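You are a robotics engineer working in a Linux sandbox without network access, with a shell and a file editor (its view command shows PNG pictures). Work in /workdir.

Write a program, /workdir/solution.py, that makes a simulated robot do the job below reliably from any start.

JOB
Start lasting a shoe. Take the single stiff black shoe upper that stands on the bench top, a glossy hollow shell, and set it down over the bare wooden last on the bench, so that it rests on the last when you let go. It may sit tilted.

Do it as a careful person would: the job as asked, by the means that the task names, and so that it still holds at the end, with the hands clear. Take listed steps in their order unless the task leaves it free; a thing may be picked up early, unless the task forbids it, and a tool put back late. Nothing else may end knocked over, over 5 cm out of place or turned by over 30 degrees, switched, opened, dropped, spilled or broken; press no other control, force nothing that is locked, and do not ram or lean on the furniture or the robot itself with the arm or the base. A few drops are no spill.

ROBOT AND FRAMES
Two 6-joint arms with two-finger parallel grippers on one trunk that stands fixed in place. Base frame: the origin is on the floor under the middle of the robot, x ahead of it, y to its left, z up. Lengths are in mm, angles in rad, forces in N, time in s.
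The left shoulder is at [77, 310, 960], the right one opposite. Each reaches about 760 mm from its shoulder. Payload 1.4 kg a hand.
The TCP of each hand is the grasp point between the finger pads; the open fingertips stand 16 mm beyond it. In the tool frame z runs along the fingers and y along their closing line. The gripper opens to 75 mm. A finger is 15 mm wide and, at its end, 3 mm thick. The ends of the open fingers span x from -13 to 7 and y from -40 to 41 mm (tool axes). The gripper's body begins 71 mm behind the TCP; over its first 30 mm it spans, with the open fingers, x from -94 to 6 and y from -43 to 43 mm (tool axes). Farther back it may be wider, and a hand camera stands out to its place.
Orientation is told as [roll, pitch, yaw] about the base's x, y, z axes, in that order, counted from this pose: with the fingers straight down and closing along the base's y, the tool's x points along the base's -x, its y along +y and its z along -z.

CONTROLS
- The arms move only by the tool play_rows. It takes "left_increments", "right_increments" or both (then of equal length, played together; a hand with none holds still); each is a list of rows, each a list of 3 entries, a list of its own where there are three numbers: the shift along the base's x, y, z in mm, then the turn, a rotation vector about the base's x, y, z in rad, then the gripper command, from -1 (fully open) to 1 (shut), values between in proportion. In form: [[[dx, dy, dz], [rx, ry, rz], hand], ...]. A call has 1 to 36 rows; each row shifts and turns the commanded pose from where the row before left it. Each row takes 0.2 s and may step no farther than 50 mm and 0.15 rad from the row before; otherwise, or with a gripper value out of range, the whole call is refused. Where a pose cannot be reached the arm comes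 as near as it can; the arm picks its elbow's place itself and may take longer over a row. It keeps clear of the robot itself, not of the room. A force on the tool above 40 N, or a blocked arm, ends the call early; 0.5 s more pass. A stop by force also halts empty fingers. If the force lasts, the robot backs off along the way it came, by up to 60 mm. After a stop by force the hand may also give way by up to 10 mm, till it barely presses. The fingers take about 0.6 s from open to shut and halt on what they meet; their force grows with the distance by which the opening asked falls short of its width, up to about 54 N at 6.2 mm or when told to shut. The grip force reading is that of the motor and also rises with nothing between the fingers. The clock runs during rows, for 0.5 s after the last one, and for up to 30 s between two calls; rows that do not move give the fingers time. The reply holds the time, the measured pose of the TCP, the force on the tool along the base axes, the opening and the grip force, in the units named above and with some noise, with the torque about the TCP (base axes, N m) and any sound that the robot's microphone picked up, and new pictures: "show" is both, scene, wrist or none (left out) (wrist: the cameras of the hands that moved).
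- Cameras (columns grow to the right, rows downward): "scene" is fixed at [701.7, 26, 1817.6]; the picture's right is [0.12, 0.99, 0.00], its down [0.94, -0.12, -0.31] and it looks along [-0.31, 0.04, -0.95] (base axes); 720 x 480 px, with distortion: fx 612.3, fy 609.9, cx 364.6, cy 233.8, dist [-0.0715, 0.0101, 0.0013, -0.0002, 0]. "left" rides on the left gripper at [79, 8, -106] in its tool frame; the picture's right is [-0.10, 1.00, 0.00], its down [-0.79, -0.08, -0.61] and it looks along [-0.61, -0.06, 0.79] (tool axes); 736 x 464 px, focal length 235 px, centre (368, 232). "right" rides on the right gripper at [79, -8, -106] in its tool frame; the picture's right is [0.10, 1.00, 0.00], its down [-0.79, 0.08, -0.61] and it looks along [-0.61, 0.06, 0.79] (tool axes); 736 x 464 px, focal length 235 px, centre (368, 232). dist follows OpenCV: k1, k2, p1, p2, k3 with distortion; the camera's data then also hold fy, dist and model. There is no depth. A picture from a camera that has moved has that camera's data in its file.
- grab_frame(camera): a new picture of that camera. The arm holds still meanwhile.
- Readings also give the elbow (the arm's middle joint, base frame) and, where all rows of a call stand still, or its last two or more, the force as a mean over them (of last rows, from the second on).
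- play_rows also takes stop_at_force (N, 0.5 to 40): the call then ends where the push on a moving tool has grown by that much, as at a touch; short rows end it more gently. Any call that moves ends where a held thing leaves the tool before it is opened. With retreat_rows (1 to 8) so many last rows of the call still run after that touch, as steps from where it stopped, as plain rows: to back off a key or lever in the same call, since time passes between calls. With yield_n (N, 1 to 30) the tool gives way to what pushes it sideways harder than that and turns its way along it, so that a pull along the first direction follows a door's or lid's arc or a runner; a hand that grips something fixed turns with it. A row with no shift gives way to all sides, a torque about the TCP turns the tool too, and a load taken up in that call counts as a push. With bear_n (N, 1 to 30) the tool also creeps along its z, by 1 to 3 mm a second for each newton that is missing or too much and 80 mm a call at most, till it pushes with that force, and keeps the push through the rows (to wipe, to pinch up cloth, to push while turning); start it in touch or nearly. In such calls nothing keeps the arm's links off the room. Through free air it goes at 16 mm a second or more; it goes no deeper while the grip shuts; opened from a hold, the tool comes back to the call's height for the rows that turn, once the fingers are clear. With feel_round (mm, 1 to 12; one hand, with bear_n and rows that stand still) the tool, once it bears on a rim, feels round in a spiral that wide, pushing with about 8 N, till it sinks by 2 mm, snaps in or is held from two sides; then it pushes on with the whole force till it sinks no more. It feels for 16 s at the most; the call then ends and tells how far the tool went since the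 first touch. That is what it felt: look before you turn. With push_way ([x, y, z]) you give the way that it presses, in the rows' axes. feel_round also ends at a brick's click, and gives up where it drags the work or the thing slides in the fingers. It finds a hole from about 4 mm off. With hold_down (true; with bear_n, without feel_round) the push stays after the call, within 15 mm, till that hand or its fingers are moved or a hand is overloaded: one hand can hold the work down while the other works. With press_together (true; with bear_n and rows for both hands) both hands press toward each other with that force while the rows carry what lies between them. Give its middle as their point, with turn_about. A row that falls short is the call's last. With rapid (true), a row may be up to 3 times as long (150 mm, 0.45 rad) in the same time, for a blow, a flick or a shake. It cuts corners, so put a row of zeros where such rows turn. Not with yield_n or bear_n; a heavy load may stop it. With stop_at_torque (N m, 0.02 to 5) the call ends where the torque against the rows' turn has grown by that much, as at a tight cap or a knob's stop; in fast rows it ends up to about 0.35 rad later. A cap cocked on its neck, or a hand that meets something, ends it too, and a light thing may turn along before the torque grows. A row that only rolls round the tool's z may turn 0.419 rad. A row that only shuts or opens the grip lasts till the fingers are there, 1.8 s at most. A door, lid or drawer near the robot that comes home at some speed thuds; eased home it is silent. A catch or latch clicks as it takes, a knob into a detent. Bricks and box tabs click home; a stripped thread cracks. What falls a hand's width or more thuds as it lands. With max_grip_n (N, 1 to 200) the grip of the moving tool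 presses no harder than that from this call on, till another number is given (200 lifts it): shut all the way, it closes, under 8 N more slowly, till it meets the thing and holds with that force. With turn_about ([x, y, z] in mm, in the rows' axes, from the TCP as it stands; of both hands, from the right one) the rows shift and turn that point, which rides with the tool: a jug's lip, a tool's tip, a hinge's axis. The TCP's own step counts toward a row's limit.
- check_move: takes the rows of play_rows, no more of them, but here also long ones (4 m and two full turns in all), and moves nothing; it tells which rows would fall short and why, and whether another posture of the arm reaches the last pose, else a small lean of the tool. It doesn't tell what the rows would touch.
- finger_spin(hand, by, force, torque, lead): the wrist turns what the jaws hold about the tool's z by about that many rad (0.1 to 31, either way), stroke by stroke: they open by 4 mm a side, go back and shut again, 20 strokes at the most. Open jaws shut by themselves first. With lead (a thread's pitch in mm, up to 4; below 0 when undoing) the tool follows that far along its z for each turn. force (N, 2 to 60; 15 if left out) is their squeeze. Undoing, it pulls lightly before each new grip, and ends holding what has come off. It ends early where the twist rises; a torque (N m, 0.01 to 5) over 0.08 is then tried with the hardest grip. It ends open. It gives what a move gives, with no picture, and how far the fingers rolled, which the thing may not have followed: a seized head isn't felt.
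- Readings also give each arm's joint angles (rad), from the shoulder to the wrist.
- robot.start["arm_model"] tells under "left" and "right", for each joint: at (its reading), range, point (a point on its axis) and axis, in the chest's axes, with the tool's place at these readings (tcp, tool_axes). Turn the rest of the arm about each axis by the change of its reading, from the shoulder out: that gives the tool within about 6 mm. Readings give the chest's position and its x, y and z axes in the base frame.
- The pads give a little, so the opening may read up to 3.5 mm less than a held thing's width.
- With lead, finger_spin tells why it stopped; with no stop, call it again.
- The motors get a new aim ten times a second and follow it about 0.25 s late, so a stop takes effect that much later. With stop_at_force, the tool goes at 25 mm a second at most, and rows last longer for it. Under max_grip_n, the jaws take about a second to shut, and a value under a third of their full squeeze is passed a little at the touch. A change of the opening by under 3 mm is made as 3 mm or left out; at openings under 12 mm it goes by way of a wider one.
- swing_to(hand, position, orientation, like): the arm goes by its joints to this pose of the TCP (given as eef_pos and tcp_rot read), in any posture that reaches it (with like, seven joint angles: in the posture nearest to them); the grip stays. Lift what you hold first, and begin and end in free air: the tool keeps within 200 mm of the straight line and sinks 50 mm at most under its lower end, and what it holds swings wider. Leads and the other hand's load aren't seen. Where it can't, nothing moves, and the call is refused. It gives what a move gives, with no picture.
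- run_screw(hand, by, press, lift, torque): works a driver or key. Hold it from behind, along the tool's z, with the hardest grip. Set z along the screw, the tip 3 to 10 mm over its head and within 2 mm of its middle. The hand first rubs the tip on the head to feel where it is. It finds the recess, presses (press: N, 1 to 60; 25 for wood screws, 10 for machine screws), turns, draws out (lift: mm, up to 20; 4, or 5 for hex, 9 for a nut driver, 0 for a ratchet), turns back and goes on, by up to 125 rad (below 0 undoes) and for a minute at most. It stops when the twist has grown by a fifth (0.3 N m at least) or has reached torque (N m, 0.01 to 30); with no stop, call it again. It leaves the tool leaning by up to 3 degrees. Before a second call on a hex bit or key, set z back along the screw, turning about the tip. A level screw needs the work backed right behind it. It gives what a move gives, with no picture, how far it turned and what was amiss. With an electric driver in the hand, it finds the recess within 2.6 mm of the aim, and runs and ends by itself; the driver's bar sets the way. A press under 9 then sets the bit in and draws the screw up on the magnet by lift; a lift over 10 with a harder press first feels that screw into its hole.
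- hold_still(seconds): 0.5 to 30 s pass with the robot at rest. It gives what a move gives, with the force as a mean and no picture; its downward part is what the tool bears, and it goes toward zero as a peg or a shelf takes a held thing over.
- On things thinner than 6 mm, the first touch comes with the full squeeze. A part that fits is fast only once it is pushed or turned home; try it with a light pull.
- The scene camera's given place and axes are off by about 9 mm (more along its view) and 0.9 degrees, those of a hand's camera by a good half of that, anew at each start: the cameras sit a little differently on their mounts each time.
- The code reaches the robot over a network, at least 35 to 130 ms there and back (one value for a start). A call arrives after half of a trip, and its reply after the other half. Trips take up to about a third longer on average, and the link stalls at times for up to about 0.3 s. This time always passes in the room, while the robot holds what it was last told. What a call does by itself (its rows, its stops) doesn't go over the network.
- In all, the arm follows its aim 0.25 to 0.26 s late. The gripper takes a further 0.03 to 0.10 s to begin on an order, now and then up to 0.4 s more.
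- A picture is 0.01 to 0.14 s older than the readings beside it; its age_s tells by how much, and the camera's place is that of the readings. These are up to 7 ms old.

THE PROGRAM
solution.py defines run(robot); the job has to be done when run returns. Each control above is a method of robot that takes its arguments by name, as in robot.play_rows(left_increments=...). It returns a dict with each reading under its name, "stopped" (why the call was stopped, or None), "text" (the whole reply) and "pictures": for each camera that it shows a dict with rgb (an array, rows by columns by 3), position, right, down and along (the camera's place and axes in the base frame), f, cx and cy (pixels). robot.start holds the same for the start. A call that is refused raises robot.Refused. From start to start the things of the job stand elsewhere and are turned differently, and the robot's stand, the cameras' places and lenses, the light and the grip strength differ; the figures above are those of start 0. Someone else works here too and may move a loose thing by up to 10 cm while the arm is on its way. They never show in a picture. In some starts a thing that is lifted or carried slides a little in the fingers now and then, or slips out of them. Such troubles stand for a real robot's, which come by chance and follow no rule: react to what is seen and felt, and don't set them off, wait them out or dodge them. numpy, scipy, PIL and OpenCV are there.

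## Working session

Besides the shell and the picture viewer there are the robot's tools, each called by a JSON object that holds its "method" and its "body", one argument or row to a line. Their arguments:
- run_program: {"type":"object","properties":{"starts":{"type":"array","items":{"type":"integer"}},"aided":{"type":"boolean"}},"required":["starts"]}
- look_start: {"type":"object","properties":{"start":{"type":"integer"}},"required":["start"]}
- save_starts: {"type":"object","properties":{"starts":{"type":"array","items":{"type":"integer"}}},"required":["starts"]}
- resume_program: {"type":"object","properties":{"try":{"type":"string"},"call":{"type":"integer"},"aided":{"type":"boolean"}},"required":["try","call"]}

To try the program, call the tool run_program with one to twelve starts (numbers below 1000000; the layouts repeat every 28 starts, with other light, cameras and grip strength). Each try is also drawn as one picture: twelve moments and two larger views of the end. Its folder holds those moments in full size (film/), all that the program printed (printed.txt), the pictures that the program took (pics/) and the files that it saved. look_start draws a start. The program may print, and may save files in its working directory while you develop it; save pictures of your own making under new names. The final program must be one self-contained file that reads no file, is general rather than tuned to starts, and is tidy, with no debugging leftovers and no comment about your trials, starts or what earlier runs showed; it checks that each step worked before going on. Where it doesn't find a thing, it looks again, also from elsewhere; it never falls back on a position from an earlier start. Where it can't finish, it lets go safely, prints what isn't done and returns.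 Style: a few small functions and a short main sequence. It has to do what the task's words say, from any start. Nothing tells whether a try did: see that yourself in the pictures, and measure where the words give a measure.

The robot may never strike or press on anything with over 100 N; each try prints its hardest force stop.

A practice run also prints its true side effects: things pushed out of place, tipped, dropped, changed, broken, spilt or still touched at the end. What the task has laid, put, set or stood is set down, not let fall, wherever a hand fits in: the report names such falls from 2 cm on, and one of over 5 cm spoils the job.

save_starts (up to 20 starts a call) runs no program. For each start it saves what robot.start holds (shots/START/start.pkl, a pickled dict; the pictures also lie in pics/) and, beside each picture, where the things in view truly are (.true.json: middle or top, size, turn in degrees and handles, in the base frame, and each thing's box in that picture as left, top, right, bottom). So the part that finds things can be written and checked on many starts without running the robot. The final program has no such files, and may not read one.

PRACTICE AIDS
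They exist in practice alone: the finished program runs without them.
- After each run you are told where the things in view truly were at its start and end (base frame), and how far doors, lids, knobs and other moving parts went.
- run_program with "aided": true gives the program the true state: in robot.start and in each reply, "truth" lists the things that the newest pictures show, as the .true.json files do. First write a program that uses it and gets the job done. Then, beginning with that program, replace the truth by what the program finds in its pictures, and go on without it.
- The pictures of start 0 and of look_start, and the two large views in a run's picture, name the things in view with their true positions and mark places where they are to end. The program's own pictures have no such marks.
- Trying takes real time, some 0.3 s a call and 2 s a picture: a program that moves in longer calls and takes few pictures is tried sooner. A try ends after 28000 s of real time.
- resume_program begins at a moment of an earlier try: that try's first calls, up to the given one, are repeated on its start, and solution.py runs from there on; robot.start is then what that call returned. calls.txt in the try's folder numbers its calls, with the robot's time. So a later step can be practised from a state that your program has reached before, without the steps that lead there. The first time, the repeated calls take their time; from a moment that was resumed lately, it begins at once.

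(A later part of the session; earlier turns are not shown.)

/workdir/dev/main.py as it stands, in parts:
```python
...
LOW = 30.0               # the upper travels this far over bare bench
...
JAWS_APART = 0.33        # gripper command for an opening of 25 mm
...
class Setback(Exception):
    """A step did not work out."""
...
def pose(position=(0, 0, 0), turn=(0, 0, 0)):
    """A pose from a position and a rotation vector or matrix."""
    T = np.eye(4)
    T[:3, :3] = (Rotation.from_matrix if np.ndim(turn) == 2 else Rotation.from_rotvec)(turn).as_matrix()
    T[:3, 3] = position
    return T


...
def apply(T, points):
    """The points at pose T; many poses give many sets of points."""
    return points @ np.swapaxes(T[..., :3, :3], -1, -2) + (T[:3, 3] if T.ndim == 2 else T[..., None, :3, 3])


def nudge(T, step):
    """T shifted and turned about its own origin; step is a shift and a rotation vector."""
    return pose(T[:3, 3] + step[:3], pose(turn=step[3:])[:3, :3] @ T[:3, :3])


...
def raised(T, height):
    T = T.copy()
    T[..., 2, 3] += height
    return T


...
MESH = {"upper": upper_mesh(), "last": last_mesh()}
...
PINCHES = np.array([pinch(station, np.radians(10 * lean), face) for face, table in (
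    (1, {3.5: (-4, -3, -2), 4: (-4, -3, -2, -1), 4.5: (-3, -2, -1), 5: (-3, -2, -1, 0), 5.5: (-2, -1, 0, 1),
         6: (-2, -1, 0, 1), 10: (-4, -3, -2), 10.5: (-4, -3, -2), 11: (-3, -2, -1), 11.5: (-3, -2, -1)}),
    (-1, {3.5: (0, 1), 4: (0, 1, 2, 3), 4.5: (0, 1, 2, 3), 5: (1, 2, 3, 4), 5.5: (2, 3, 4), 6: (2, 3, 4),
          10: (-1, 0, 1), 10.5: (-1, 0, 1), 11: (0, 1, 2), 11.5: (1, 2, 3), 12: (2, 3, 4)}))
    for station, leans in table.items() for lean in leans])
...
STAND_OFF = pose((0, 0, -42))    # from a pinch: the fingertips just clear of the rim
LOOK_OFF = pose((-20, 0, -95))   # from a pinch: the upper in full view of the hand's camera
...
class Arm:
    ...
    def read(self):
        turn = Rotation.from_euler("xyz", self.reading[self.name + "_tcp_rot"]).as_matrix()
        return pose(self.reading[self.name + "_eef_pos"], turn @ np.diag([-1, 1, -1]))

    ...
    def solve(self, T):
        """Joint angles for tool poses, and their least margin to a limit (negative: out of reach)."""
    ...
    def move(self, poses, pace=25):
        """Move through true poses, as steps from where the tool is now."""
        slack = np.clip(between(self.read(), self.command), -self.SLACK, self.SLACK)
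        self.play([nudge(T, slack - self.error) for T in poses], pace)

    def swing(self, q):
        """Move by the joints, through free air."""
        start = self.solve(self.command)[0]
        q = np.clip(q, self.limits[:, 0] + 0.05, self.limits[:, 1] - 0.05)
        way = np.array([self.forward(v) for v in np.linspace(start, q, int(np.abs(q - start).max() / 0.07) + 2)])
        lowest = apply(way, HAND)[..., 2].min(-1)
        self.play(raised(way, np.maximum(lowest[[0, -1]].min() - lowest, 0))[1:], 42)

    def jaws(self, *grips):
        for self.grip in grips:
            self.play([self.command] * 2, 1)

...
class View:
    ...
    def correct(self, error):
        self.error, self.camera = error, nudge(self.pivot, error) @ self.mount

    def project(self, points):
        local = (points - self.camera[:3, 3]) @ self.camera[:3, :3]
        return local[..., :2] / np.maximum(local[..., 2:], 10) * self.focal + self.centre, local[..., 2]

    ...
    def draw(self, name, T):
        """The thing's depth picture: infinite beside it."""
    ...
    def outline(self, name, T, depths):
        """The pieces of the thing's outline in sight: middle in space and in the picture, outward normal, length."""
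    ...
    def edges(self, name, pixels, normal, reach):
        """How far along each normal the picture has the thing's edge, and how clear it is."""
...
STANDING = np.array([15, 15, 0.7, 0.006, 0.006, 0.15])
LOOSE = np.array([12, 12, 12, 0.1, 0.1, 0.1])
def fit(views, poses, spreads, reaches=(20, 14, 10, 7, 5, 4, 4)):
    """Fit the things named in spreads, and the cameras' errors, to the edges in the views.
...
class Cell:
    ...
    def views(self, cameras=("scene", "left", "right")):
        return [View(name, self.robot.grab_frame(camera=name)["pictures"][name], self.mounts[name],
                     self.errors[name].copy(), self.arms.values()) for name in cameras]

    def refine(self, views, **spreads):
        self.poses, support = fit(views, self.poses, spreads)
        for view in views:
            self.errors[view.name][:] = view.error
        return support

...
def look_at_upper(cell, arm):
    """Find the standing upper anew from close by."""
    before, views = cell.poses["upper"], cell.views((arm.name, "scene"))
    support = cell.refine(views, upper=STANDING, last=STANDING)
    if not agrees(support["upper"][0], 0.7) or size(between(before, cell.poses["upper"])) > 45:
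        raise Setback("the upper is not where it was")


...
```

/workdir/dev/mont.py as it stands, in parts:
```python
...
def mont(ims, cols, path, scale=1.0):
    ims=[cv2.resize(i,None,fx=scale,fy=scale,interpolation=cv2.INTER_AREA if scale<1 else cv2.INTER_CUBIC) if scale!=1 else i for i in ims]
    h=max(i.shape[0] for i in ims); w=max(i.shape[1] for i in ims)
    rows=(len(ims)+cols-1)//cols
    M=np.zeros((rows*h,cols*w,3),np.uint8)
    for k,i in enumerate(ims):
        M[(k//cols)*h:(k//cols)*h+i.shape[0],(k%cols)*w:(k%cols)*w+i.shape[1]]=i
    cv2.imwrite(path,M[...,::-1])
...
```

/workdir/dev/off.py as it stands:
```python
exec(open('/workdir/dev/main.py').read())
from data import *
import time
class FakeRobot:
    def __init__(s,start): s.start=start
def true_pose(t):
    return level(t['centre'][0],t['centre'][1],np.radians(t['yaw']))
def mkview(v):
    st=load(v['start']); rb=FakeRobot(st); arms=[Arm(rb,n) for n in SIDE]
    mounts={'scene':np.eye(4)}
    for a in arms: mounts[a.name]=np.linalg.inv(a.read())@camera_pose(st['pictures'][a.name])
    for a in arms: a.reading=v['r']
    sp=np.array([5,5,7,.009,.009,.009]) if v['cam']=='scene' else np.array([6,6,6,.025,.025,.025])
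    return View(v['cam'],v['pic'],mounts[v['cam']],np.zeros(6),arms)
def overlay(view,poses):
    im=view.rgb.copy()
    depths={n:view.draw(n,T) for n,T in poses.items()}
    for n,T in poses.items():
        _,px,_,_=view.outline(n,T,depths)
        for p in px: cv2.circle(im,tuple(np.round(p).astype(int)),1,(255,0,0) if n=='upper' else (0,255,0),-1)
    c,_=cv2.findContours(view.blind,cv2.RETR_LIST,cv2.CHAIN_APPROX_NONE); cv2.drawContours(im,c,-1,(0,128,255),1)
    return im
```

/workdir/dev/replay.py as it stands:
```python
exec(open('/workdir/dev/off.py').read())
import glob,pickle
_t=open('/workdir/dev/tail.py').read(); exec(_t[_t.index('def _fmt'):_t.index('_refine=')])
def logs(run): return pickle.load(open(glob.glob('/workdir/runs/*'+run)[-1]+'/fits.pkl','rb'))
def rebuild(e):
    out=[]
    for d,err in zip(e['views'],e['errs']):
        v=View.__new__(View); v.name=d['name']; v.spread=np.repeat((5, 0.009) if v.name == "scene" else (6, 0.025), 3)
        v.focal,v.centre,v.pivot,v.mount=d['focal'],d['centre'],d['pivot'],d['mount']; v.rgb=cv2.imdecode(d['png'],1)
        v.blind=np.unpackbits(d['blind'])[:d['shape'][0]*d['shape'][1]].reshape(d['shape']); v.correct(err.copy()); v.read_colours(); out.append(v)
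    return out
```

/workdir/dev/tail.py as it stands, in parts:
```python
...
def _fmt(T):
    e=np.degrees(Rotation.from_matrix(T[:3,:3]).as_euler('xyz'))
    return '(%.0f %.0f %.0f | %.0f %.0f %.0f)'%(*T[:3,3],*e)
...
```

View /workdir/dev/a.png

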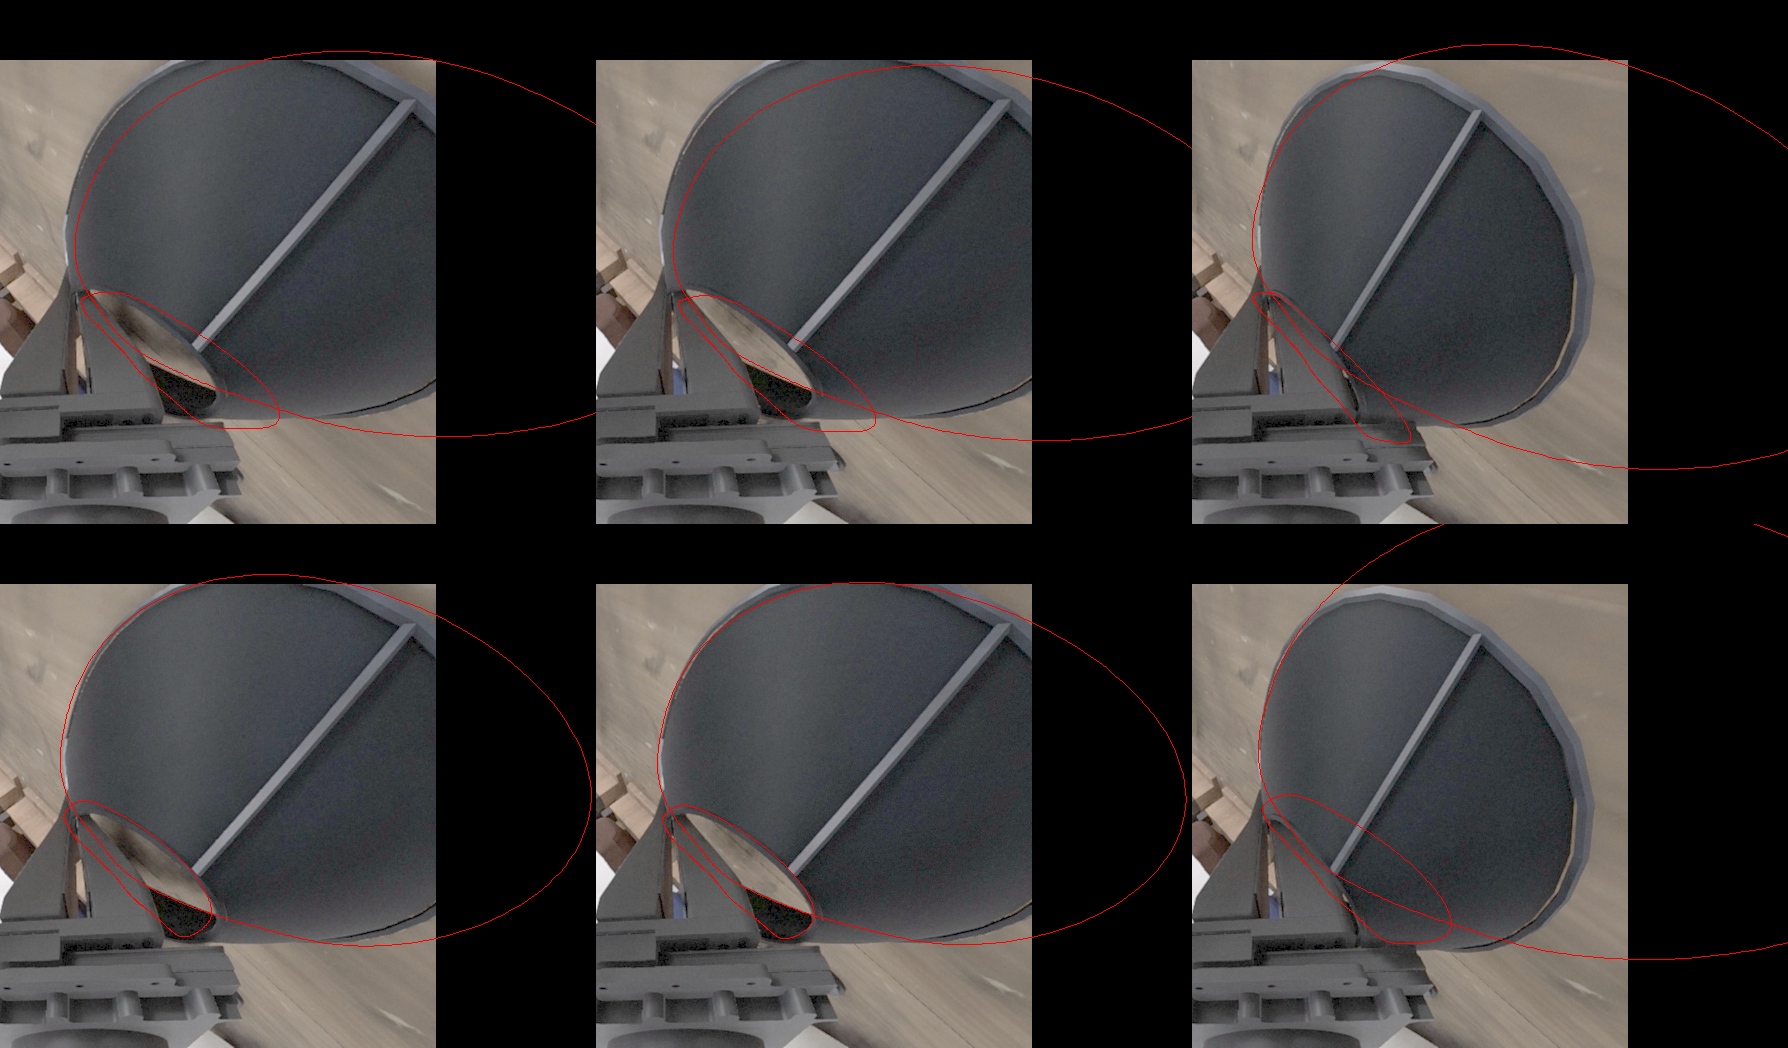

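```bash
cd /workdir/dev; cat > t.py <<'E'
exec(open('replay.py').read())
L=logs('010_start17'); ims=[]
M0=MESH['upper'].copy()
def squash(load,k):
    loc=apply(np.linalg.inv(load),M0)*[1,k,1]; return apply(load,loc)
def show(v,T):
    im=np.ascontiguousarray(np.pad((255*(v.rgb/255.)**0.45).astype(np.uint8),((60,0),(0,160),(0,0))))
    for C in (MESH['upper'][0],MESH['upper'][-1]):
        px,d=v.project(apply(T,C)); cv2.polylines(im,[(px+[0,60]).astype(np.int32)],True,(255,0,0),1)
    return im[:,300:]
for e,dz in ((L[8],0),(L[9],20),(logs('009_start17')[3],0)):
  best=None
  for k in (0.9,0.85,0.8,0.75,0.7,0.65,0.6):
    MESH['upper']=squash(PINCHES[68],k)
    V=rebuild(e); P=dict(e['before']); P['upper']=raised(P['upper'],dz)
    for _ in range(2): P,sup=fit(V,P,dict(upper=LOOSE,last=STANDING),(30,20,14,10,7,5,4,4))
    tool=nudge(V[0].pivot,V[0].error); sc=sup['upper'][:,0].sum()/sup['upper'][:,1].sum()
    print(k,_fmt(P['upper']),sup['upper'].round().tolist(),round(sc,2),np.round(V[0].error*[1,1,1,57,57,57],1),_fmt(np.linalg.inv(PINCHES[68])@np.linalg.inv(P['upper'])@tool))
    if best is None or sc>best[0]: best=sc,show(V[0],P['upper'])
  ims.append(best[1])
mont(ims,3,'a.png',1)
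E
python3 t.py
```

```text
0.9 (463 169 796 | -4 -1 -11) [[276.0, 342.0], [476.0, 509.0]] 0.88 [ 5.9 -0.4 -6.2 -0.1  1.1 -1.2] (3 -1 -7 | -2 5 4)
0.85 (463 168 795 | -5 -1 -12) [[291.0, 332.0], [494.0, 507.0]] 0.94 [ 5.6 -1.  -6.2  0.   0.7 -0.9] (3 -1 -6 | -3 4 4)
0.8 (462 167 794 | -7 -1 -13) [[311.0, 336.0], [496.0, 515.0]] 0.95 [ 5.2 -2.7 -6.3  0.1  0.6 -0.7] (2 -2 -3 | -5 2 4)
0.75 (461 165 793 | -8 -1 -14) [[303.0, 331.0], [530.0, 550.0]] 0.94 [ 4.7 -3.8 -6.2  0.2  0.5 -0.5] (2 -3 -2 | -6 1 4)
0.7 (460 165 792 | -9 -2 -16) [[269.0, 324.0], [519.0, 544.0]] 0.91 [ 4.6 -4.1 -6.   0.3  0.6 -0.4] (1 -4 0 | -8 -0 4)
0.65 (460 165 791 | -10 -2 -16) [[274.0, 344.0], [516.0, 534.0]] 0.9 [ 4.1 -4.2 -5.6  0.5  0.3 -0.4] (1 -5 1 | -9 -1 5)
0.6 (459 165 790 | -12 -2 -17) [[277.0, 348.0], [509.0, 544.0]] 0.88 [ 4.2 -4.5 -5.   0.7  0.2 -0.4] (0 -7 3 | -10 -2 5)
0.9 (461 168 812 | -5 0 -11) [[289.0, 356.0], [476.0, 490.0]] 0.9 [ 4.9 -2.6 -8.5 -0.3  1.4 -1.3] (5 -1 -6 | -2 5 5)
0.85 (460 168 811 | -6 1 -11) [[314.0, 351.0], [465.0, 485.0]] 0.93 [ 5.  -2.3 -8.5 -0.2  1.3 -1.4] (4 -1 -6 | -3 4 5)
0.8 (459 168 811 | -7 0 -12) [[323.0, 342.0], [473.0, 480.0]] 0.97 [ 5.  -3.2 -8.2  0.   0.9 -1.2] (3 -2 -3 | -4 3 5)
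0.75 (459 167 811 | -8 -1 -14) [[269.0, 323.0], [476.0, 479.0]] 0.93 [ 5.1 -3.9 -7.7  0.4  0.7 -0.8] (2 -3 -1 | -7 1 4)
0.7 (458 166 810 | -9 -1 -17) [[281.0, 356.0], [499.0, 507.0]] 0.9 [ 5.1 -4.  -7.3  0.5  0.5 -0.8] (-0 -4 1 | -8 -0 3)
0.65 (458 165 810 | -10 -1 -18) [[295.0, 347.0], [520.0, 552.0]] 0.91 [ 4.5 -4.1 -6.6  0.8  0.2 -0.7] (-1 -5 1 | -9 -2 4)
0.6 (457 166 808 | -11 -1 -17) [[277.0, 357.0], [517.0, 556.0]] 0.87 [ 4.4 -4.5 -6.2  0.9 -0.1 -0.7] (1 -7 3 | -10 -2 6)
0.9 (455 158 816 | 7 4 -16) [[205.0, 334.0], [282.0, 582.0], [146.0, 229.0]] 0.55 [-0.  -0.4 -2.4  0.9  0.1 -1.2] (-2 6 -26 | 8 -0 -2)
0.85 (455 161 816 | 6 4 -17) [[252.0, 319.0], [342.0, 577.0], [148.0, 238.0]] 0.66 [ 1.2  1.7 -2.9  0.2  2.2 -1.5] (-3 6 -23 | 6 1 -4)
0.8 (454 162 815 | 4 3 -17) [[243.0, 306.0], [373.0, 578.0], [157.0, 226.0]] 0.7 [ 1.6  0.6 -3.9  0.2  2.  -1.2] (-2 4 -19 | 4 1 -3)
0.75 (454 164 815 | 2 2 -16) [[297.0, 339.0], [381.0, 559.0], [162.0, 225.0]] 0.75 [ 1.9  0.2 -4.4  0.2  2.2 -1.2] (-2 2 -15 | 2 1 -2)
0.7 (453 165 814 | 0 2 -16) [[281.0, 325.0], [392.0, 562.0], [186.0, 233.0]] 0.77 [ 2.4 -1.  -4.6  0.3  2.  -1.1] (-1 0 -12 | 1 1 -1)
0.65 (452 166 813 | -2 1 -15) [[269.0, 323.0], [433.0, 570.0], [203.0, 242.0]] 0.8 [ 2.5 -2.2 -4.8  0.5  1.7 -1. ] (0 -2 -9 | -1 1 1)
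0.6 (452 167 811 | -5 1 -15) [[248.0, 312.0], [416.0, 542.0], [202.0, 241.0]] 0.79 [ 2.9 -3.2 -4.8  0.7  1.8 -0.7] (1 -3 -6 | -4 2 2)
```

View /workdir/dev/a.png

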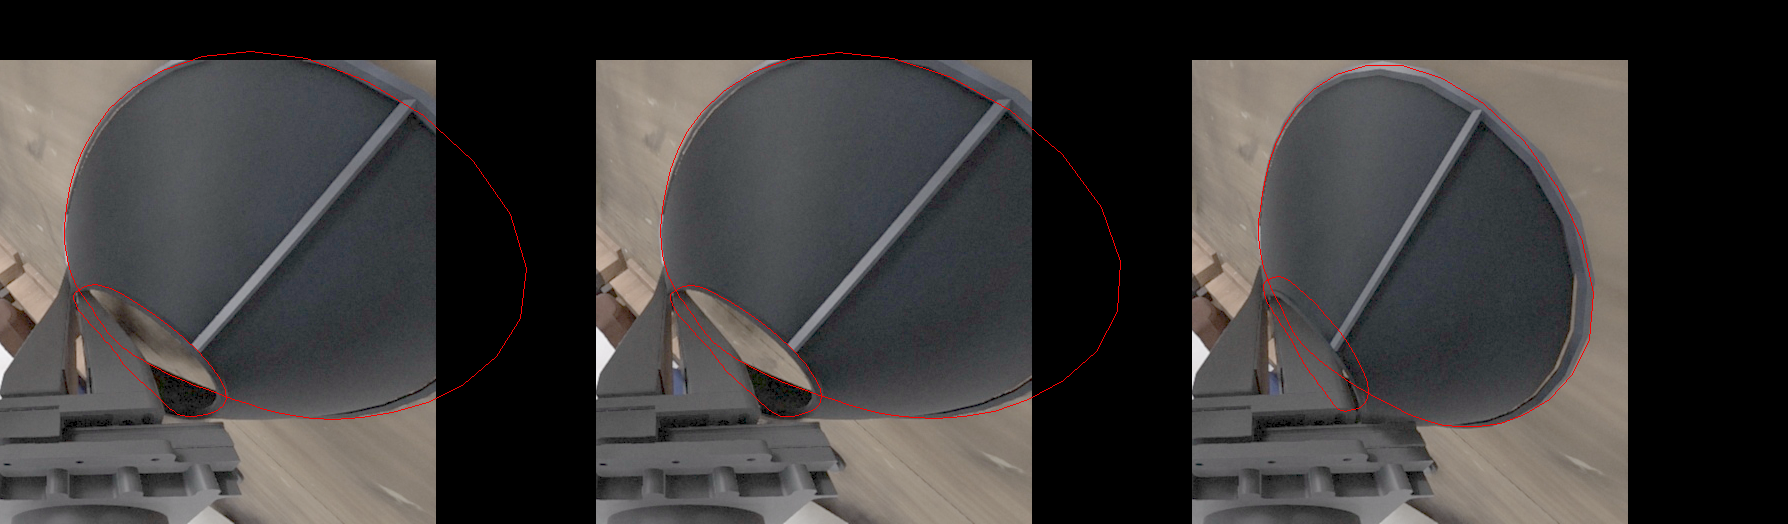

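```bash
cd /workdir/dev; cat > exp.py <<'E'

def pick(cell, arm, load):
    arm.jaws(JAWS_APART)
    arm.swing(arm.solve(raised(cell.poses["upper"] @ load @ LOOK_OFF, 50))[0])
    for back in (LOOK_OFF, STAND_OFF):
        arm.move([cell.poses["upper"] @ load @ back])
        look_at_upper(cell, arm)
    grip = cell.poses["upper"] @ load
    def snap():
        P=dict(cell.poses); E={k:v.copy() for k,v in cell.errors.items()}
        cell.poses['upper']=arm.tool()@np.linalg.inv(load)
        cell.refine(cell.views(('left','right','scene')),upper=LOOSE,last=STANDING)
        cell.poses=P
        for k in E: cell.errors[k][:]=E[k]
    def shut(n):
        arm.grip=1
        arm.reading=cell.robot.play_rows(left_increments=[[[0,0,0],[0,0,0],1]]*5,max_grip_n=n)
    arm.move([grip @ STAND_OFF, grip], 8)
    shut(6); snap()
    arm.move([raised(arm.tool(), LOW)], 8); snap()
    for n in (12,20,35,200,12):
        shut(n); snap()
    raise Setback('end')
E
cat main.py tail.py exp.py > ../solution.py
```

```text
(no output)
```

{"method": "run_program", "body": {
  "starts": [17],
  "aided": true
}}

```text
start 17: the program ran to its end; ended at 32 s after 42 calls; force stops 0; side effects: upper stack is still touched; picture: runs/011_start17/film.png
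truly, at the start (base frame, mm): stiffened upper middle [465.0, 171.0, 829.0], turned -16.0 degrees; right-foot square-toed flat last middle [447.0, -105.0, 839.0], turned -22.0 degrees; lasting margin middle [671.0, -148.0, 900.0], its own corners [[740.0, -120.0, 887.0], [622.0, -119.0, 914.0], [622.0, -172.0, 914.0], [740.0, -188.0, 887.0]], 44% lying open; lasting margin middle [671.0, -2.0, 901.0], its own corners [[740.0, 37.0, 887.0], [622.0, 22.0, 915.0], [622.0, -31.0, 916.0], [740.0, -31.0, 887.0]], 49% lying open; bench stove knob middle [650.0, 558.0, 858.0], turned to 0.0 degrees (shut 0.0, open 150.0)
truly, at the end (base frame, mm): stiffened upper middle [460.0, 164.0, 855.0], turned -9.0 degrees; right-foot square-toed flat last middle [447.0, -105.0, 839.0], turned -22.0 degrees; lasting margin middle [671.0, -2.0, 901.0], its own corners [[740.0, 37.0, 887.0], [622.0, 22.0, 915.0], [622.0, -31.0, 916.0], [740.0, -31.0, 887.0]], 49% lying open; shoe on its last middle [740.0, 149.0, 853.0], turned -180.0 degrees; shoe on its last middle [740.0, -1.0, 853.0], turned -180.0 degrees; lasting margin middle [671.0, -148.0, 900.0], its own corners [[740.0, -120.0, 887.0], [622.0, -119.0, 914.0], [622.0, -172.0, 914.0], [740.0, -188.0, 887.0]], 44% lying open; bound insole middle [750.0, 301.0, 807.0], turned 2.0 degrees; bound insole middle [750.0, 301.0, 802.0], turned 0.0 degrees; shoe on its last middle [740.0, -150.0, 853.0], turned 180.0 degrees
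truly, parts that move: bench stove knob turns from 0 (shut) to 150 (open) degrees: 0 at the start, 0 to 0 on the way, 0 at the end
L c[447.0, -105.0, 839.0] yaw -22.0 tilt 0 z[800.0, 878.0] relc [-91. 257.  47.] dyaw 12
   . 24.2 pick<run<run l 5 [421.7, 127.1, 869.4] F [0.4, -0.2, -3.2] w 1.5 12.2  []
#6 snap<pick U(453 164 823 | 2 2 -11) L(438 -107 800 | 0 0 -23) rel(-92 256 23 | 1 2 12) dU 15 dL 4 {'upper': 'l93/268 r522/568 s115/273', 'last': 'l344/438 r424/465 s479/601'}
      truth U c[460.0, 163.0, 854.0] yaw -10.0 tilt 4 z[816.0, 892.0] L c[447.0, -105.0, 839.0] yaw -22.0 tilt 0 z[800.0, 878.0] relc [-88. 253.  54.] dyaw 12
   . 26.1 pick<run<run l 5 [421.7, 127.2, 869.7] F [0.0, -0.4, -3.2] w 1.7 17.4  []
#7 snap<pick U(453 164 823 | 2 2 -12) L(437 -107 800 | 0 0 -23) rel(-90 257 23 | 2 2 11) dU 15 dL 5 {'upper': 'l87/268 r472/544 s128/273', 'last': 'l290/440 r433/464 s500/601'}
      truth U c[460.0, 163.0, 854.0] yaw -10.0 tilt 4 z[816.0, 892.0] L c[447.0, -105.0, 839.0] yaw -22.0 tilt 0 z[800.0, 878.0] relc [-88. 253.  54.] dyaw 12
   . 28.4 pick<run<run l 5 [421.8, 127.2, 869.8] F [0.8, -0.3, -2.1] w 1.5 36.0  []
#8 snap<pick U(453 164 824 | 2 2 -12) L(437 -107 800 | 0 0 -23) rel(-90 256 23 | 2 2 10) dU 14 dL 4 {'upper': 'l105/283 r474/558 s135/272', 'last': 'l298/440 r474/477 s501/601'}
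      truth U c[460.0, 164.0, 854.0] yaw -10.0 tilt 3 z[818.0, 890.0] L c[447.0, -105.0, 839.0] yaw -22.0 tilt 0 z[800.0, 878.0] relc [-89. 254.  54.] dyaw 12
   . 30.3 pick<run<run l 5 [422.0, 127.3, 869.8] F [0.2, -0.6, -1.6] w 1.1 59.6  []
#9 snap<pick U(453 165 824 | 2 2 -12) L(437 -107 800 | 0 0 -23) rel(-91 257 24 | 2 2 11) dU 15 dL 4 {'upper': 'l115/278 r487/558 s118/262', 'last': 'l336/440 r451/465 s502/601'}
      truth U c[460.0, 165.0, 854.0] yaw -10.0 tilt 3 z[819.0, 889.0] L c[447.0, -105.0, 839.0] yaw -22.0 tilt 0 z[800.0, 878.0] relc [-89. 255.  54.] dyaw 12
   . 32.3 pick<run<run l 5 [422.1, 127.4, 869.8] F [0.1, -0.7, -2.8] w 1.7 13.5  []
#10 snap<pick U(453 165 823 | 2 1 -11) L(437 -108 800 | 0 0 -23) rel(-91 257 23 | 2 1 12) dU 15 dL 5 {'upper': 'l101/282 r478/545 s118/273', 'last': 'l295/440 r436/465 s466/601'}
      truth U c[460.0, 164.0, 855.0] yaw -9.0 tilt 4 z[818.0, 891.0] L c[447.0, -105.0, 839.0] yaw -22.0 tilt 0 z[800.0, 878.0] relc [-89. 254.  55.] dyaw 13
Traceback (most recent call last):
  File "solution.py", line 679, in run
    try: _run(_Spy(robot))
         ~~~~^^^^^^^^^^^^^
  File "solution.py", line 611, in run
    pick(cell, arm, load)
    ~~~~^^^^^^^^^^^^^^^^^
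  File "solution.py", line 704, in pick
    raise Setback('end')
<run_path>.Setback: end
```

```bash
cd /workdir/dev; tail -n +12 ../runs/011_start17/printed.txt | grep -v load | cut -c1-200 | head -32; cat > t.py <<'E'
exec(open('replay.py').read())
L=logs('011_start17'); ims=[]
for e in L[3:]+[L[3]]:
    v=rebuild(e)[0]; ims.append((255*(v.rgb/255.)**0.45).astype(np.uint8)[:,300:])
mont(ims[:8],4,'a.png',1)
E
python3 t.py
```

```text
   . 17.8 move<pick<run l 7 [422.0, 127.6, 848.7] F [-2.9, 2.0, 3.2] w 25.5 0.1  []
   . 20.6 pick<run<run l 5 [426.1, 125.3, 850.9] F [-1.6, 0.7, 1.9] w 3.0 6.8  []
#4 snap<pick U(460 163 800 | -2 -0 -13) L(440 -107 800 | 0 0 -23) rel(-84 257 -1 | -2 -0 10) dU 11 dL 6 {'upper': 'l261/320 r486/526 s195/264', 'last': 'l283/416 r445/503 s484/601'}
      truth U c[466.0, 168.0, 829.0] yaw -11.0 tilt 4 z[792.0, 865.0] L c[447.0, -105.0, 839.0] yaw -22.0 tilt 0 z[800.0, 878.0] relc [-85. 260.  29.] dyaw 11
   . 22.3 move<pick<run l 4 [421.2, 127.2, 869.1] F [0.2, -0.5, -4.2] w 2.9 5.1  []
#5 snap<pick U(454 164 819 | -2 1 -13) L(439 -107 800 | 0 0 -23) rel(-91 256 18 | -3 1 10) dU 12 dL 6 {'upper': 'l217/343 r476/500 s189/274', 'last': 'l370/450 r444/477 s516/601'}
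      truth U c[459.0, 167.0, 847.0] yaw -10.0 tilt 5 z[806.0, 888.0] L c[447.0, -105.0, 839.0] yaw -22.0 tilt 0 z[800.0, 878.0] relc [-91. 257.  47.] dyaw 12
   . 24.2 pick<run<run l 5 [421.7, 127.1, 869.4] F [0.4, -0.2, -3.2] w 1.5 12.2  []
#6 snap<pick U(453 164 823 | 2 2 -11) L(438 -107 800 | 0 0 -23) rel(-92 256 23 | 1 2 12) dU 15 dL 4 {'upper': 'l93/268 r522/568 s115/273', 'last': 'l344/438 r424/465 s479/601'}
      truth U c[460.0, 163.0, 854.0] yaw -10.0 tilt 4 z[816.0, 892.0] L c[447.0, -105.0, 839.0] yaw -22.0 tilt 0 z[800.0, 878.0] relc [-88. 253.  54.] dyaw 12
   . 26.1 pick<run<run l 5 [421.7, 127.2, 869.7] F [0.0, -0.4, -3.2] w 1.7 17.4  []
#7 snap<pick U(453 164 823 | 2 2 -12) L(437 -107 800 | 0 0 -23) rel(-90 257 23 | 2 2 11) dU 15 dL 5 {'upper': 'l87/268 r472/544 s128/273', 'last': 'l290/440 r433/464 s500/601'}
      truth U c[460.0, 163.0, 854.0] yaw -10.0 tilt 4 z[816.0, 892.0] L c[447.0, -105.0, 839.0] yaw -22.0 tilt 0 z[800.0, 878.0] relc [-88. 253.  54.] dyaw 12
   . 28.4 pick<run<run l 5 [421.8, 127.2, 869.8] F [0.8, -0.3, -2.1] w 1.5 36.0  []
#8 snap<pick U(453 164 824 | 2 2 -12) L(437 -107 800 | 0 0 -23) rel(-90 256 23 | 2 2 10) dU 14 dL 4 {'upper': 'l105/283 r474/558 s135/272', 'last': 'l298/440 r474/477 s501/601'}
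      truth U c[460.0, 164.0, 854.0] yaw -10.0 tilt 3 z[818.0, 890.0] L c[447.0, -105.0, 839.0] yaw -22.0 tilt 0 z[800.0, 878.0] relc [-89. 254.  54.] dyaw 12
   . 30.3 pick<run<run l 5 [422.0, 127.3, 869.8] F [0.2, -0.6, -1.6] w 1.1 59.6  []
#9 snap<pick U(453 165 824 | 2 2 -12) L(437 -107 800 | 0 0 -23) rel(-91 257 24 | 2 2 11) dU 15 dL 4 {'upper': 'l115/278 r487/558 s118/262', 'last': 'l336/440 r451/465 s502/601'}
      truth U c[460.0, 165.0, 854.0] yaw -10.0 tilt 3 z[819.0, 889.0] L c[447.0, -105.0, 839.0] yaw -22.0 tilt 0 z[800.0, 878.0] relc [-89. 255.  54.] dyaw 12
   . 32.3 pick<run<run l 5 [422.1, 127.4, 869.8] F [0.1, -0.7, -2.8] w 1.7 13.5  []
#10 snap<pick U(453 165 823 | 2 1 -11) L(437 -108 800 | 0 0 -23) rel(-91 257 23 | 2 1 12) dU 15 dL 5 {'upper': 'l101/282 r478/545 s118/273', 'last': 'l295/440 r436/465 s466/601'}
      truth U c[460.0, 164.0, 855.0] yaw -9.0 tilt 4 z[818.0, 891.0] L c[447.0, -105.0, 839.0] yaw -22.0 tilt 0 z[800.0, 878.0] relc [-89. 254.  55.] dyaw 13
Traceback (most recent call last):
  File "solution.py", line 679, in run
    try: _run(_Spy(robot))
         ~~~~^^^^^^^^^^^^^
  File "solution.py", line 611, in run
  File "solution.py", line 704, in pick
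    raise Setback('end')
<run_path>.Setback: end
```

View /workdir/dev/a.png

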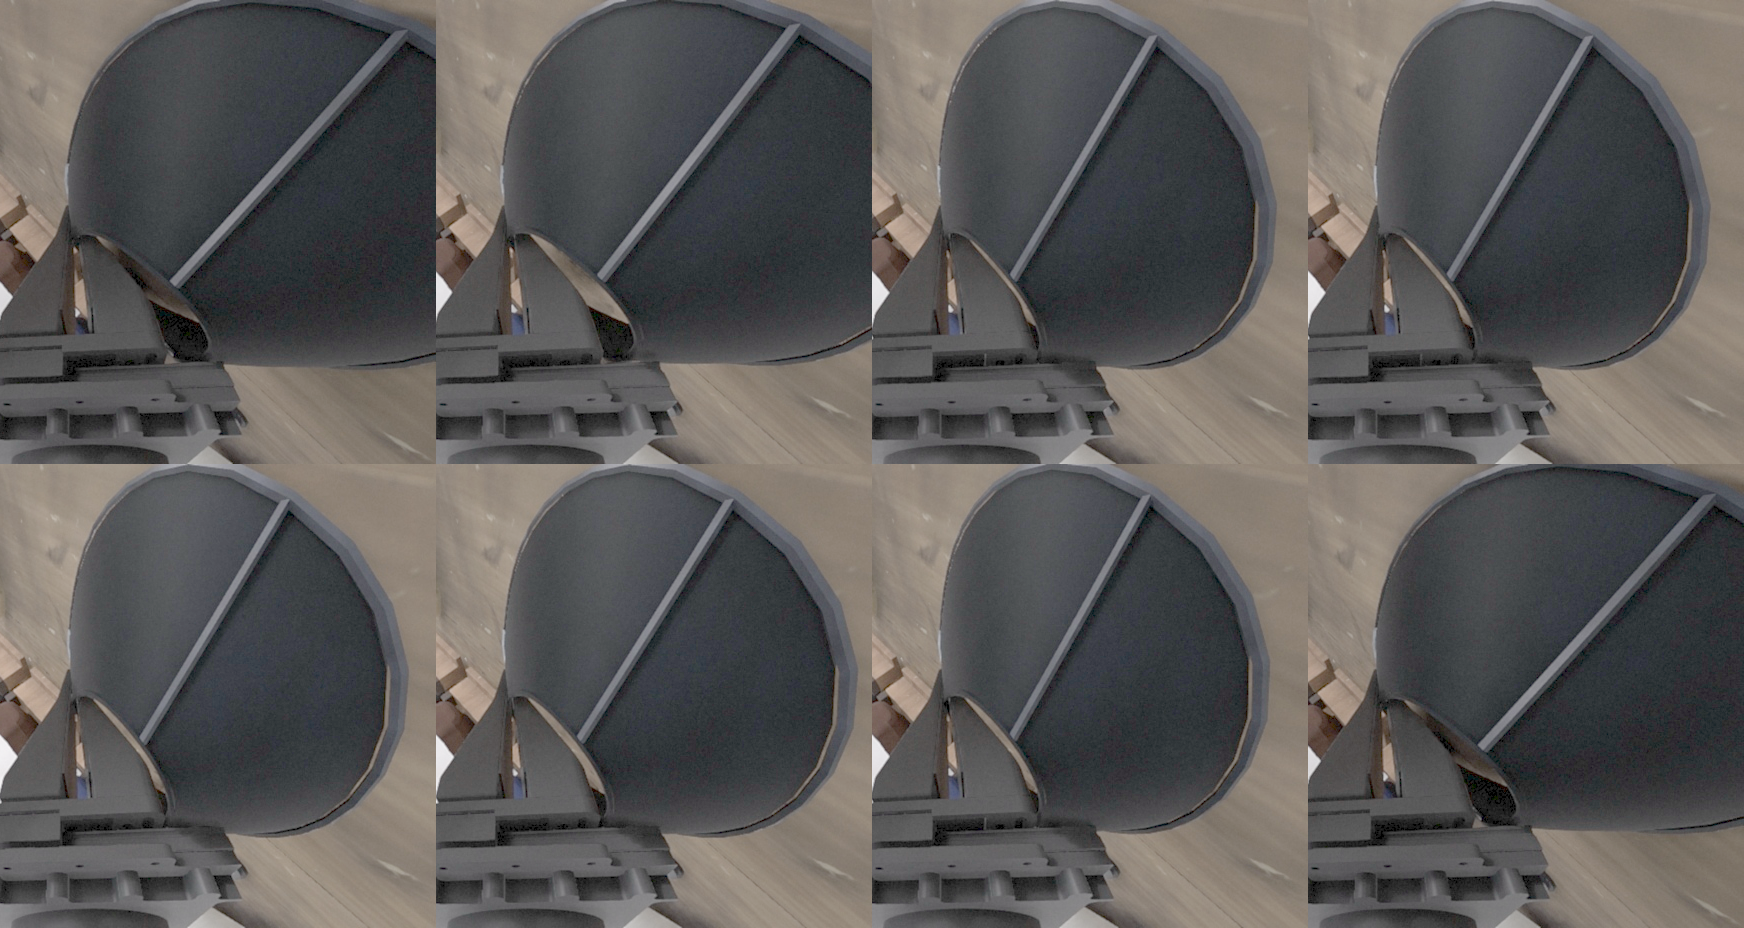

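```bash
cd /workdir/dev; cat > t.py <<'E'
exec(open('replay.py').read())
L=logs('011_start17'); ims=[]
M0=MESH['upper'].copy()
def squash(load,k):
    loc=apply(np.linalg.inv(load),M0)*k; return apply(load,loc)
def show(v,T):
    im=np.ascontiguousarray((255*(v.rgb/255.)**0.45).astype(np.uint8))
    for C in (MESH['upper'][0],MESH['upper'][-1]):
        px,d=v.project(apply(T,C)); cv2.polylines(im,[(px).astype(np.int32)],True,(255,0,0),1)
    if v.name=='left': return im[:,272:]
    c=v.project(T[:3,3])[0].astype(int); return cv2.resize(np.pad(im,((70,70),(70,70),(0,0)))[c[1]:c[1]+140,c[0]:c[0]+140],(464,464),interpolation=cv2.INTER_CUBIC)
for e in (L[4],L[8]):
  res=[]; V=rebuild(e)
  for k in ((1,.95,0.9,0.85,0.8,0.75,0.7) if e is L[4] else (0.75,0.7,0.65,0.6,.55,.5)):
   for b in (1,1.03,1.06,1.1):
    P=dict(e['before']); load=PINCHES[68]
    for v,err in zip(V,e['errs']): v.correct(err.copy())
    for _ in range(3):
        MESH['upper']=squash(load,(b,k,b))
        P,sup=fit(V,P,dict(upper=LOOSE,last=STANDING),(20,14,10,7,5,4) if _==0 else (7,4,4))
        tool=nudge(V[0].pivot,V[0].error); load=np.linalg.inv(P['upper'])@tool
    sc=sup['upper'][:,0].sum()/sup['upper'][:,1].sum()
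    res.append((sc,k,b,_fmt(P['upper']),sup['upper'].round().tolist(),np.round(V[0].error*[1,1,1,57,57,57],1),_fmt(np.linalg.inv(PINCHES[68])@load),[show(v,P['upper']) for v in V]))
  res.sort(key=lambda r:-r[0])
  for r in res[:5]: print(round(r[0],2),*r[1:-1])
  print(e['truth']['U']); ims+=res[0][-1]
mont(ims,3,'a.png',1)
E
python3 t.py
```

```text
0.91 0.7 1 (448 171 809 | -8 2 -13) [[245.0, 253.0], [421.0, 500.0], [243.0, 243.0]] [ 3.3 -4.9 -7.5  0.5  0.9 -0.1] (3 -5 3 | -5 2 6)
0.9 0.75 1 (448 169 810 | -6 2 -13) [[249.0, 258.0], [443.0, 533.0], [247.0, 247.0]] [ 2.4 -4.5 -7.1  0.4  0.8 -0. ] (2 -3 -1 | -3 2 5)
0.88 0.8 1 (449 167 811 | -4 2 -13) [[275.0, 287.0], [425.0, 522.0], [220.0, 239.0]] [ 1.8 -4.3 -7.7  0.2  0.8 -0.2] (2 -1 -4 | -2 2 4)
0.85 0.75 1.03 (449 168 808 | -7 2 -14) [[253.0, 262.0], [402.0, 525.0], [232.0, 252.0]] [ 0.7 -3.  -8.   0.1  0.9  0.2] (3 -3 -2 | -4 0 4)
0.83 0.7 1.03 (448 170 807 | -9 2 -14) [[237.0, 264.0], [399.0, 528.0], [229.0, 249.0]] [ 1.2 -3.2 -8.   0.2  0.9  0.4] (4 -5 1 | -6 0 5)
{'name': 'stiffened upper', 'centre': [459.0, 167.0, 847.0], 'size': [245.0, 162.0, 58.0], 'yaw': -10.0, 'tilt': 5, 'foot_top_z': [806.0, 888.0]}
0.85 0.55 1 (452 171 810 | -8 -1 -14) [[234.0, 254.0], [431.0, 551.0], [215.0, 227.0]] [ 4.4 -6.2 -7.5  0.3 -0.  -0.5] (3 -6 5 | -6 2 4)
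0.84 0.65 1 (453 167 813 | -1 -0 -15) [[280.0, 301.0], [422.0, 540.0], [201.0, 232.0]] [ 2.6 -2.4 -5.9  0.1  0.3 -1. ] (-2 -2 -7 | -1 2 -0)
0.83 0.6 1 (452 169 812 | -4 -0 -15) [[243.0, 275.0], [401.0, 539.0], [229.0, 239.0]] [ 3.2 -3.7 -6.3  0.2  0.2 -0.7] (-0 -4 -2 | -3 1 2)
0.81 0.6 1.03 (453 169 810 | -5 -1 -16) [[255.0, 265.0], [398.0, 568.0], [215.0, 236.0]] [ 0.8 -2.  -7.4 -0.1  0.2 -0.4] (1 -4 -3 | -4 0 1)
0.78 0.7 1 (454 165 815 | 2 0 -15) [[270.0, 307.0], [407.0, 572.0], [190.0, 235.0]] [ 1.9 -1.7 -5.   0.2  0.1 -1.2] (-3 -0 -12 | 2 2 -1)
{'name': 'stiffened upper', 'centre': [460.0, 165.0, 854.0], 'size': [245.0, 162.0, 58.0], 'yaw': -10.0, 'tilt': 3, 'foot_top_z': [819.0, 889.0]}
```

View /workdir/dev/a.png

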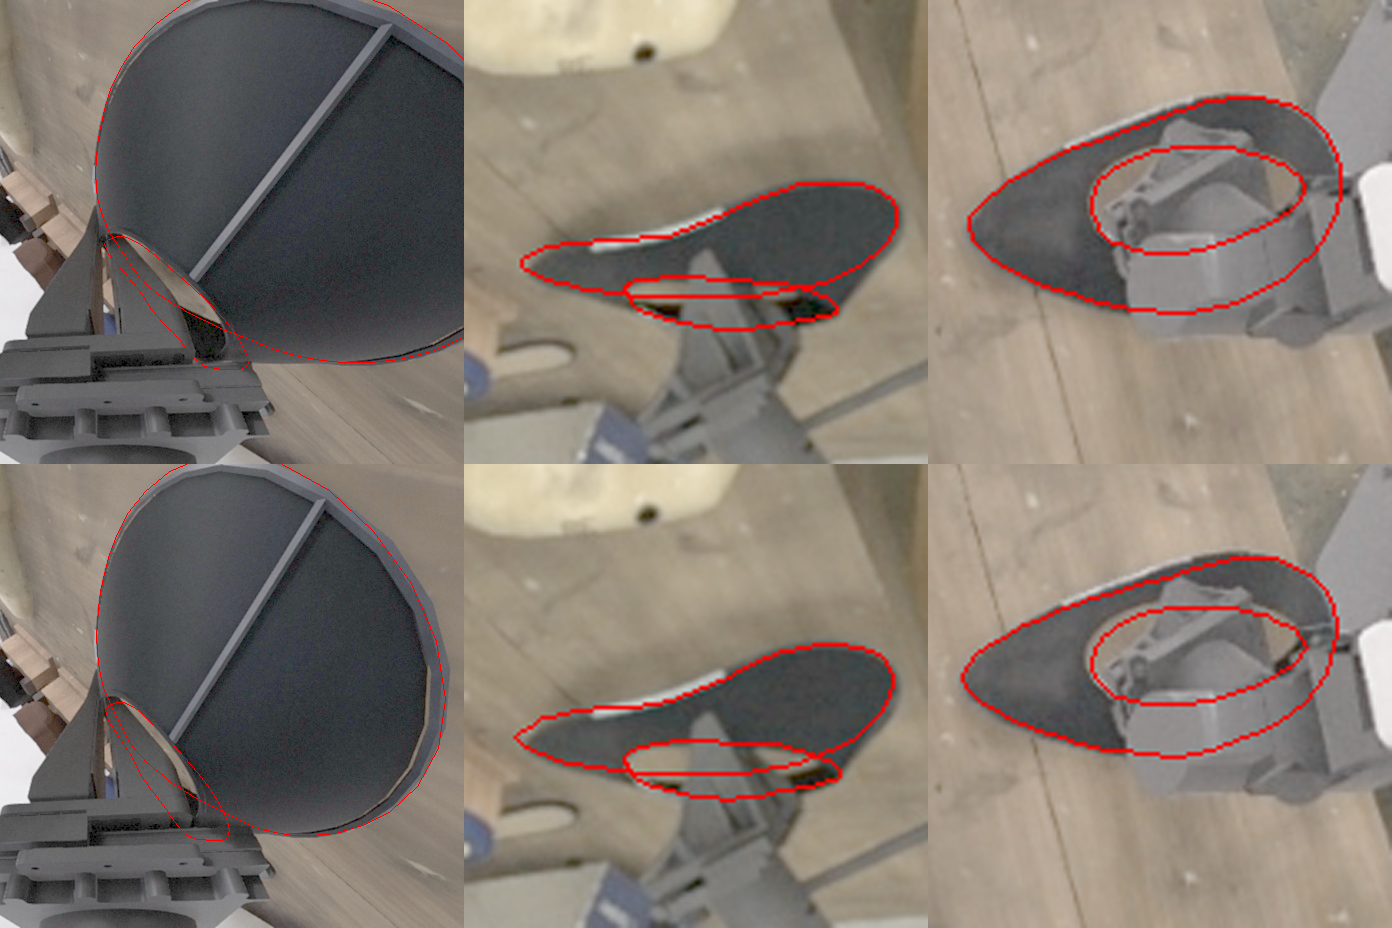

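```bash
cd /workdir/dev; cat > aff.py <<'E'
exec(open('replay.py').read())
from scipy.linalg import polar
def fit_affine(views,poses,reaches=(20,14,10,10,7,7,5,5,4,4,4,4)):
    poses=dict(poses); e0=[v.error.copy() for v in views]; A0=poses['upper'].copy(); L0=poses['last']
    prior=1/np.concatenate([[15]*3,[0.3]*9,STANDING]+[v.spread for v in views])**2; total=np.zeros(len(prior))
    for reach in reaches:
        M,b,sup=np.diag(prior),-prior*total,[]
        for v,view in enumerate(views):
            depths={n:view.draw(n,T) for n,T in poses.items()}
            for name in poses:
                points,pixels,normal,length=view.outline(name,poses[name],depths)
                per_mm=view.focal[0]/view.project(points)[1]; grain=np.maximum(0.8*per_mm,1)
                off,clear=view.edges(name,pixels,normal*grain[:,None],reach)
                slope,noise=view.slope(points,normal/grain[:,None]),np.hypot(1,per_mm)/grain
                w=np.clip(clear/0.3,0,1)**2*length/grain/20/noise**2/(1+(off/(0.3*reach))**2)
                rows=np.zeros((len(points),len(prior)))
                if name=='upper':
                    loc=apply(np.linalg.inv(poses[name]),points); rows[:,:3]=slope; rows[:,3:12]=(slope[:,:,None]*loc[:,None,:]).reshape(-1,9)
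                    good=(np.abs(off)<1.6*noise)&(clear>.15); sup.append((round((length/per_mm)[good].sum()),round((length/per_mm).sum())))
                else: rows[:,12:18]=np.c_[slope,np.cross(points-poses[name][:3,3],slope)]
                rows[:,18+6*v:24+6*v]=-np.c_[slope,np.cross(points-view.pivot[:3,3],slope)]
                M=M+rows.T@(rows*w[:,None]); b=b+rows.T@(w*off)
        total+=np.linalg.solve(M,b); A=A0.copy(); A[:3,3]+=total[:3]; A[:3,:3]+=total[3:12].reshape(3,3); poses['upper']=A; poses['last']=nudge(L0,total[12:18])
        for v,view in enumerate(views): view.correct(e0[v]+total[18+6*v:24+6*v])
    return poses,sup
def show(v,T):
    im=np.ascontiguousarray((255*(v.rgb/255.)**0.45).astype(np.uint8))
    for C in (MESH['upper'][0],MESH['upper'][-1]):
        px,d=v.project(apply(T,C)); cv2.polylines(im,[(px).astype(np.int32)],True,(255,0,0),1)
    if v is V[0]: return im[:,272:]
    c=v.project(T[:3,3])[0].astype(int); return cv2.resize(np.pad(im,((70,70),(70,70),(0,0)))[c[1]:c[1]+140,c[0]:c[0]+140],(464,464),interpolation=cv2.INTER_CUBIC)
E
cat > t.py <<'E'
exec(open('aff.py').read())
L=logs('011_start17'); ims=[]
for e,k in ((L[3],.85),(L[4],.85),(L[5],.65),(L[8],.65),(logs('009_start17')[3],.65),(logs('010_start17')[8],.85)):
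    V=rebuild(e); tool=nudge(V[0].pivot,V[0].error); P=dict(e['before']); P['upper']=tool@np.diag([1,k,1,1])@np.linalg.inv(tool)@P['upper']
    P,sup=fit_affine(V,P); R,S=polar(P['upper'][:3,:3]); w,U=np.linalg.eigh(S); tool=nudge(V[0].pivot,V[0].error)
    print(e['n'],sup,_fmt(pose(apply(P['upper'],np.array([0,0,29.])),R)),'stretch',w.round(2),'axis',U[:,0].round(2),'tool y',(R.T@tool[:3,1]).round(2),'tcp',apply(np.linalg.inv(P['upper']),tool[:3,3]).round(),'| truth',e['truth']['U']['centre'],e['truth']['U']['yaw'],e['truth']['U']['tilt'])
    if e is L[4] or e is L[8]: ims+=[show(v,P['upper']) for v in V]
mont(ims,3,'a.png',1)
E
python3 t.py
```

```text
4 [(266, 275), (492, 509), (227, 227)] (458 164 832 | -5 2 -10) stretch [0.81 0.97 0.99] axis [ 0.11  0.69 -0.72] tool y [-0.08  0.68 -0.73] tcp [-18. -56.  45.] | truth [466.0, 168.0, 829.0] -11.0 4
5 [(283, 283), (479, 508), (222, 222)] (451 164 850 | -6 4 -10) stretch [0.74 0.96 1.  ] axis [-0.06 -0.68  0.73] tool y [-0.08  0.68 -0.73] tcp [-18. -56.  45.] | truth [459.0, 167.0, 847.0] -10.0 5
6 [(254, 254), (510, 535), (236, 236)] (453 159 857 | -4 3 -10) stretch [0.56 0.93 0.98] axis [-0.04  0.64 -0.76] tool y [-0.09  0.66 -0.75] tcp [-18. -57.  46.] | truth [460.0, 163.0, 854.0] -10.0 4
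9 [(262, 262), (506, 541), (226, 226)] (453 159 857 | -3 2 -10) stretch [0.59 0.93 0.97] axis [ 0.04 -0.64  0.77] tool y [-0.09  0.65 -0.76] tcp [-17. -56.  46.] | truth [460.0, 165.0, 854.0] -10.0 3
4 [(240, 246), (462, 539), (225, 225)] (453 158 857 | -4 4 -10) stretch [0.57 0.94 0.98] axis [ 0.01 -0.66  0.76] tool y [-0.07  0.66 -0.75] tcp [-20. -57.  46.] | truth [460.0, 168.0, 848.0] -11.0 4
9 [(274, 282), (500, 511)] (458 162 832 | -7 -1 -15) stretch [0.77 0.98 0.99] axis [-0.1   0.69 -0.72] tool y [-0.17  0.67 -0.72] tcp [-13. -54.  45.] | truth [466.0, 169.0, 827.0] -16.0 4
```

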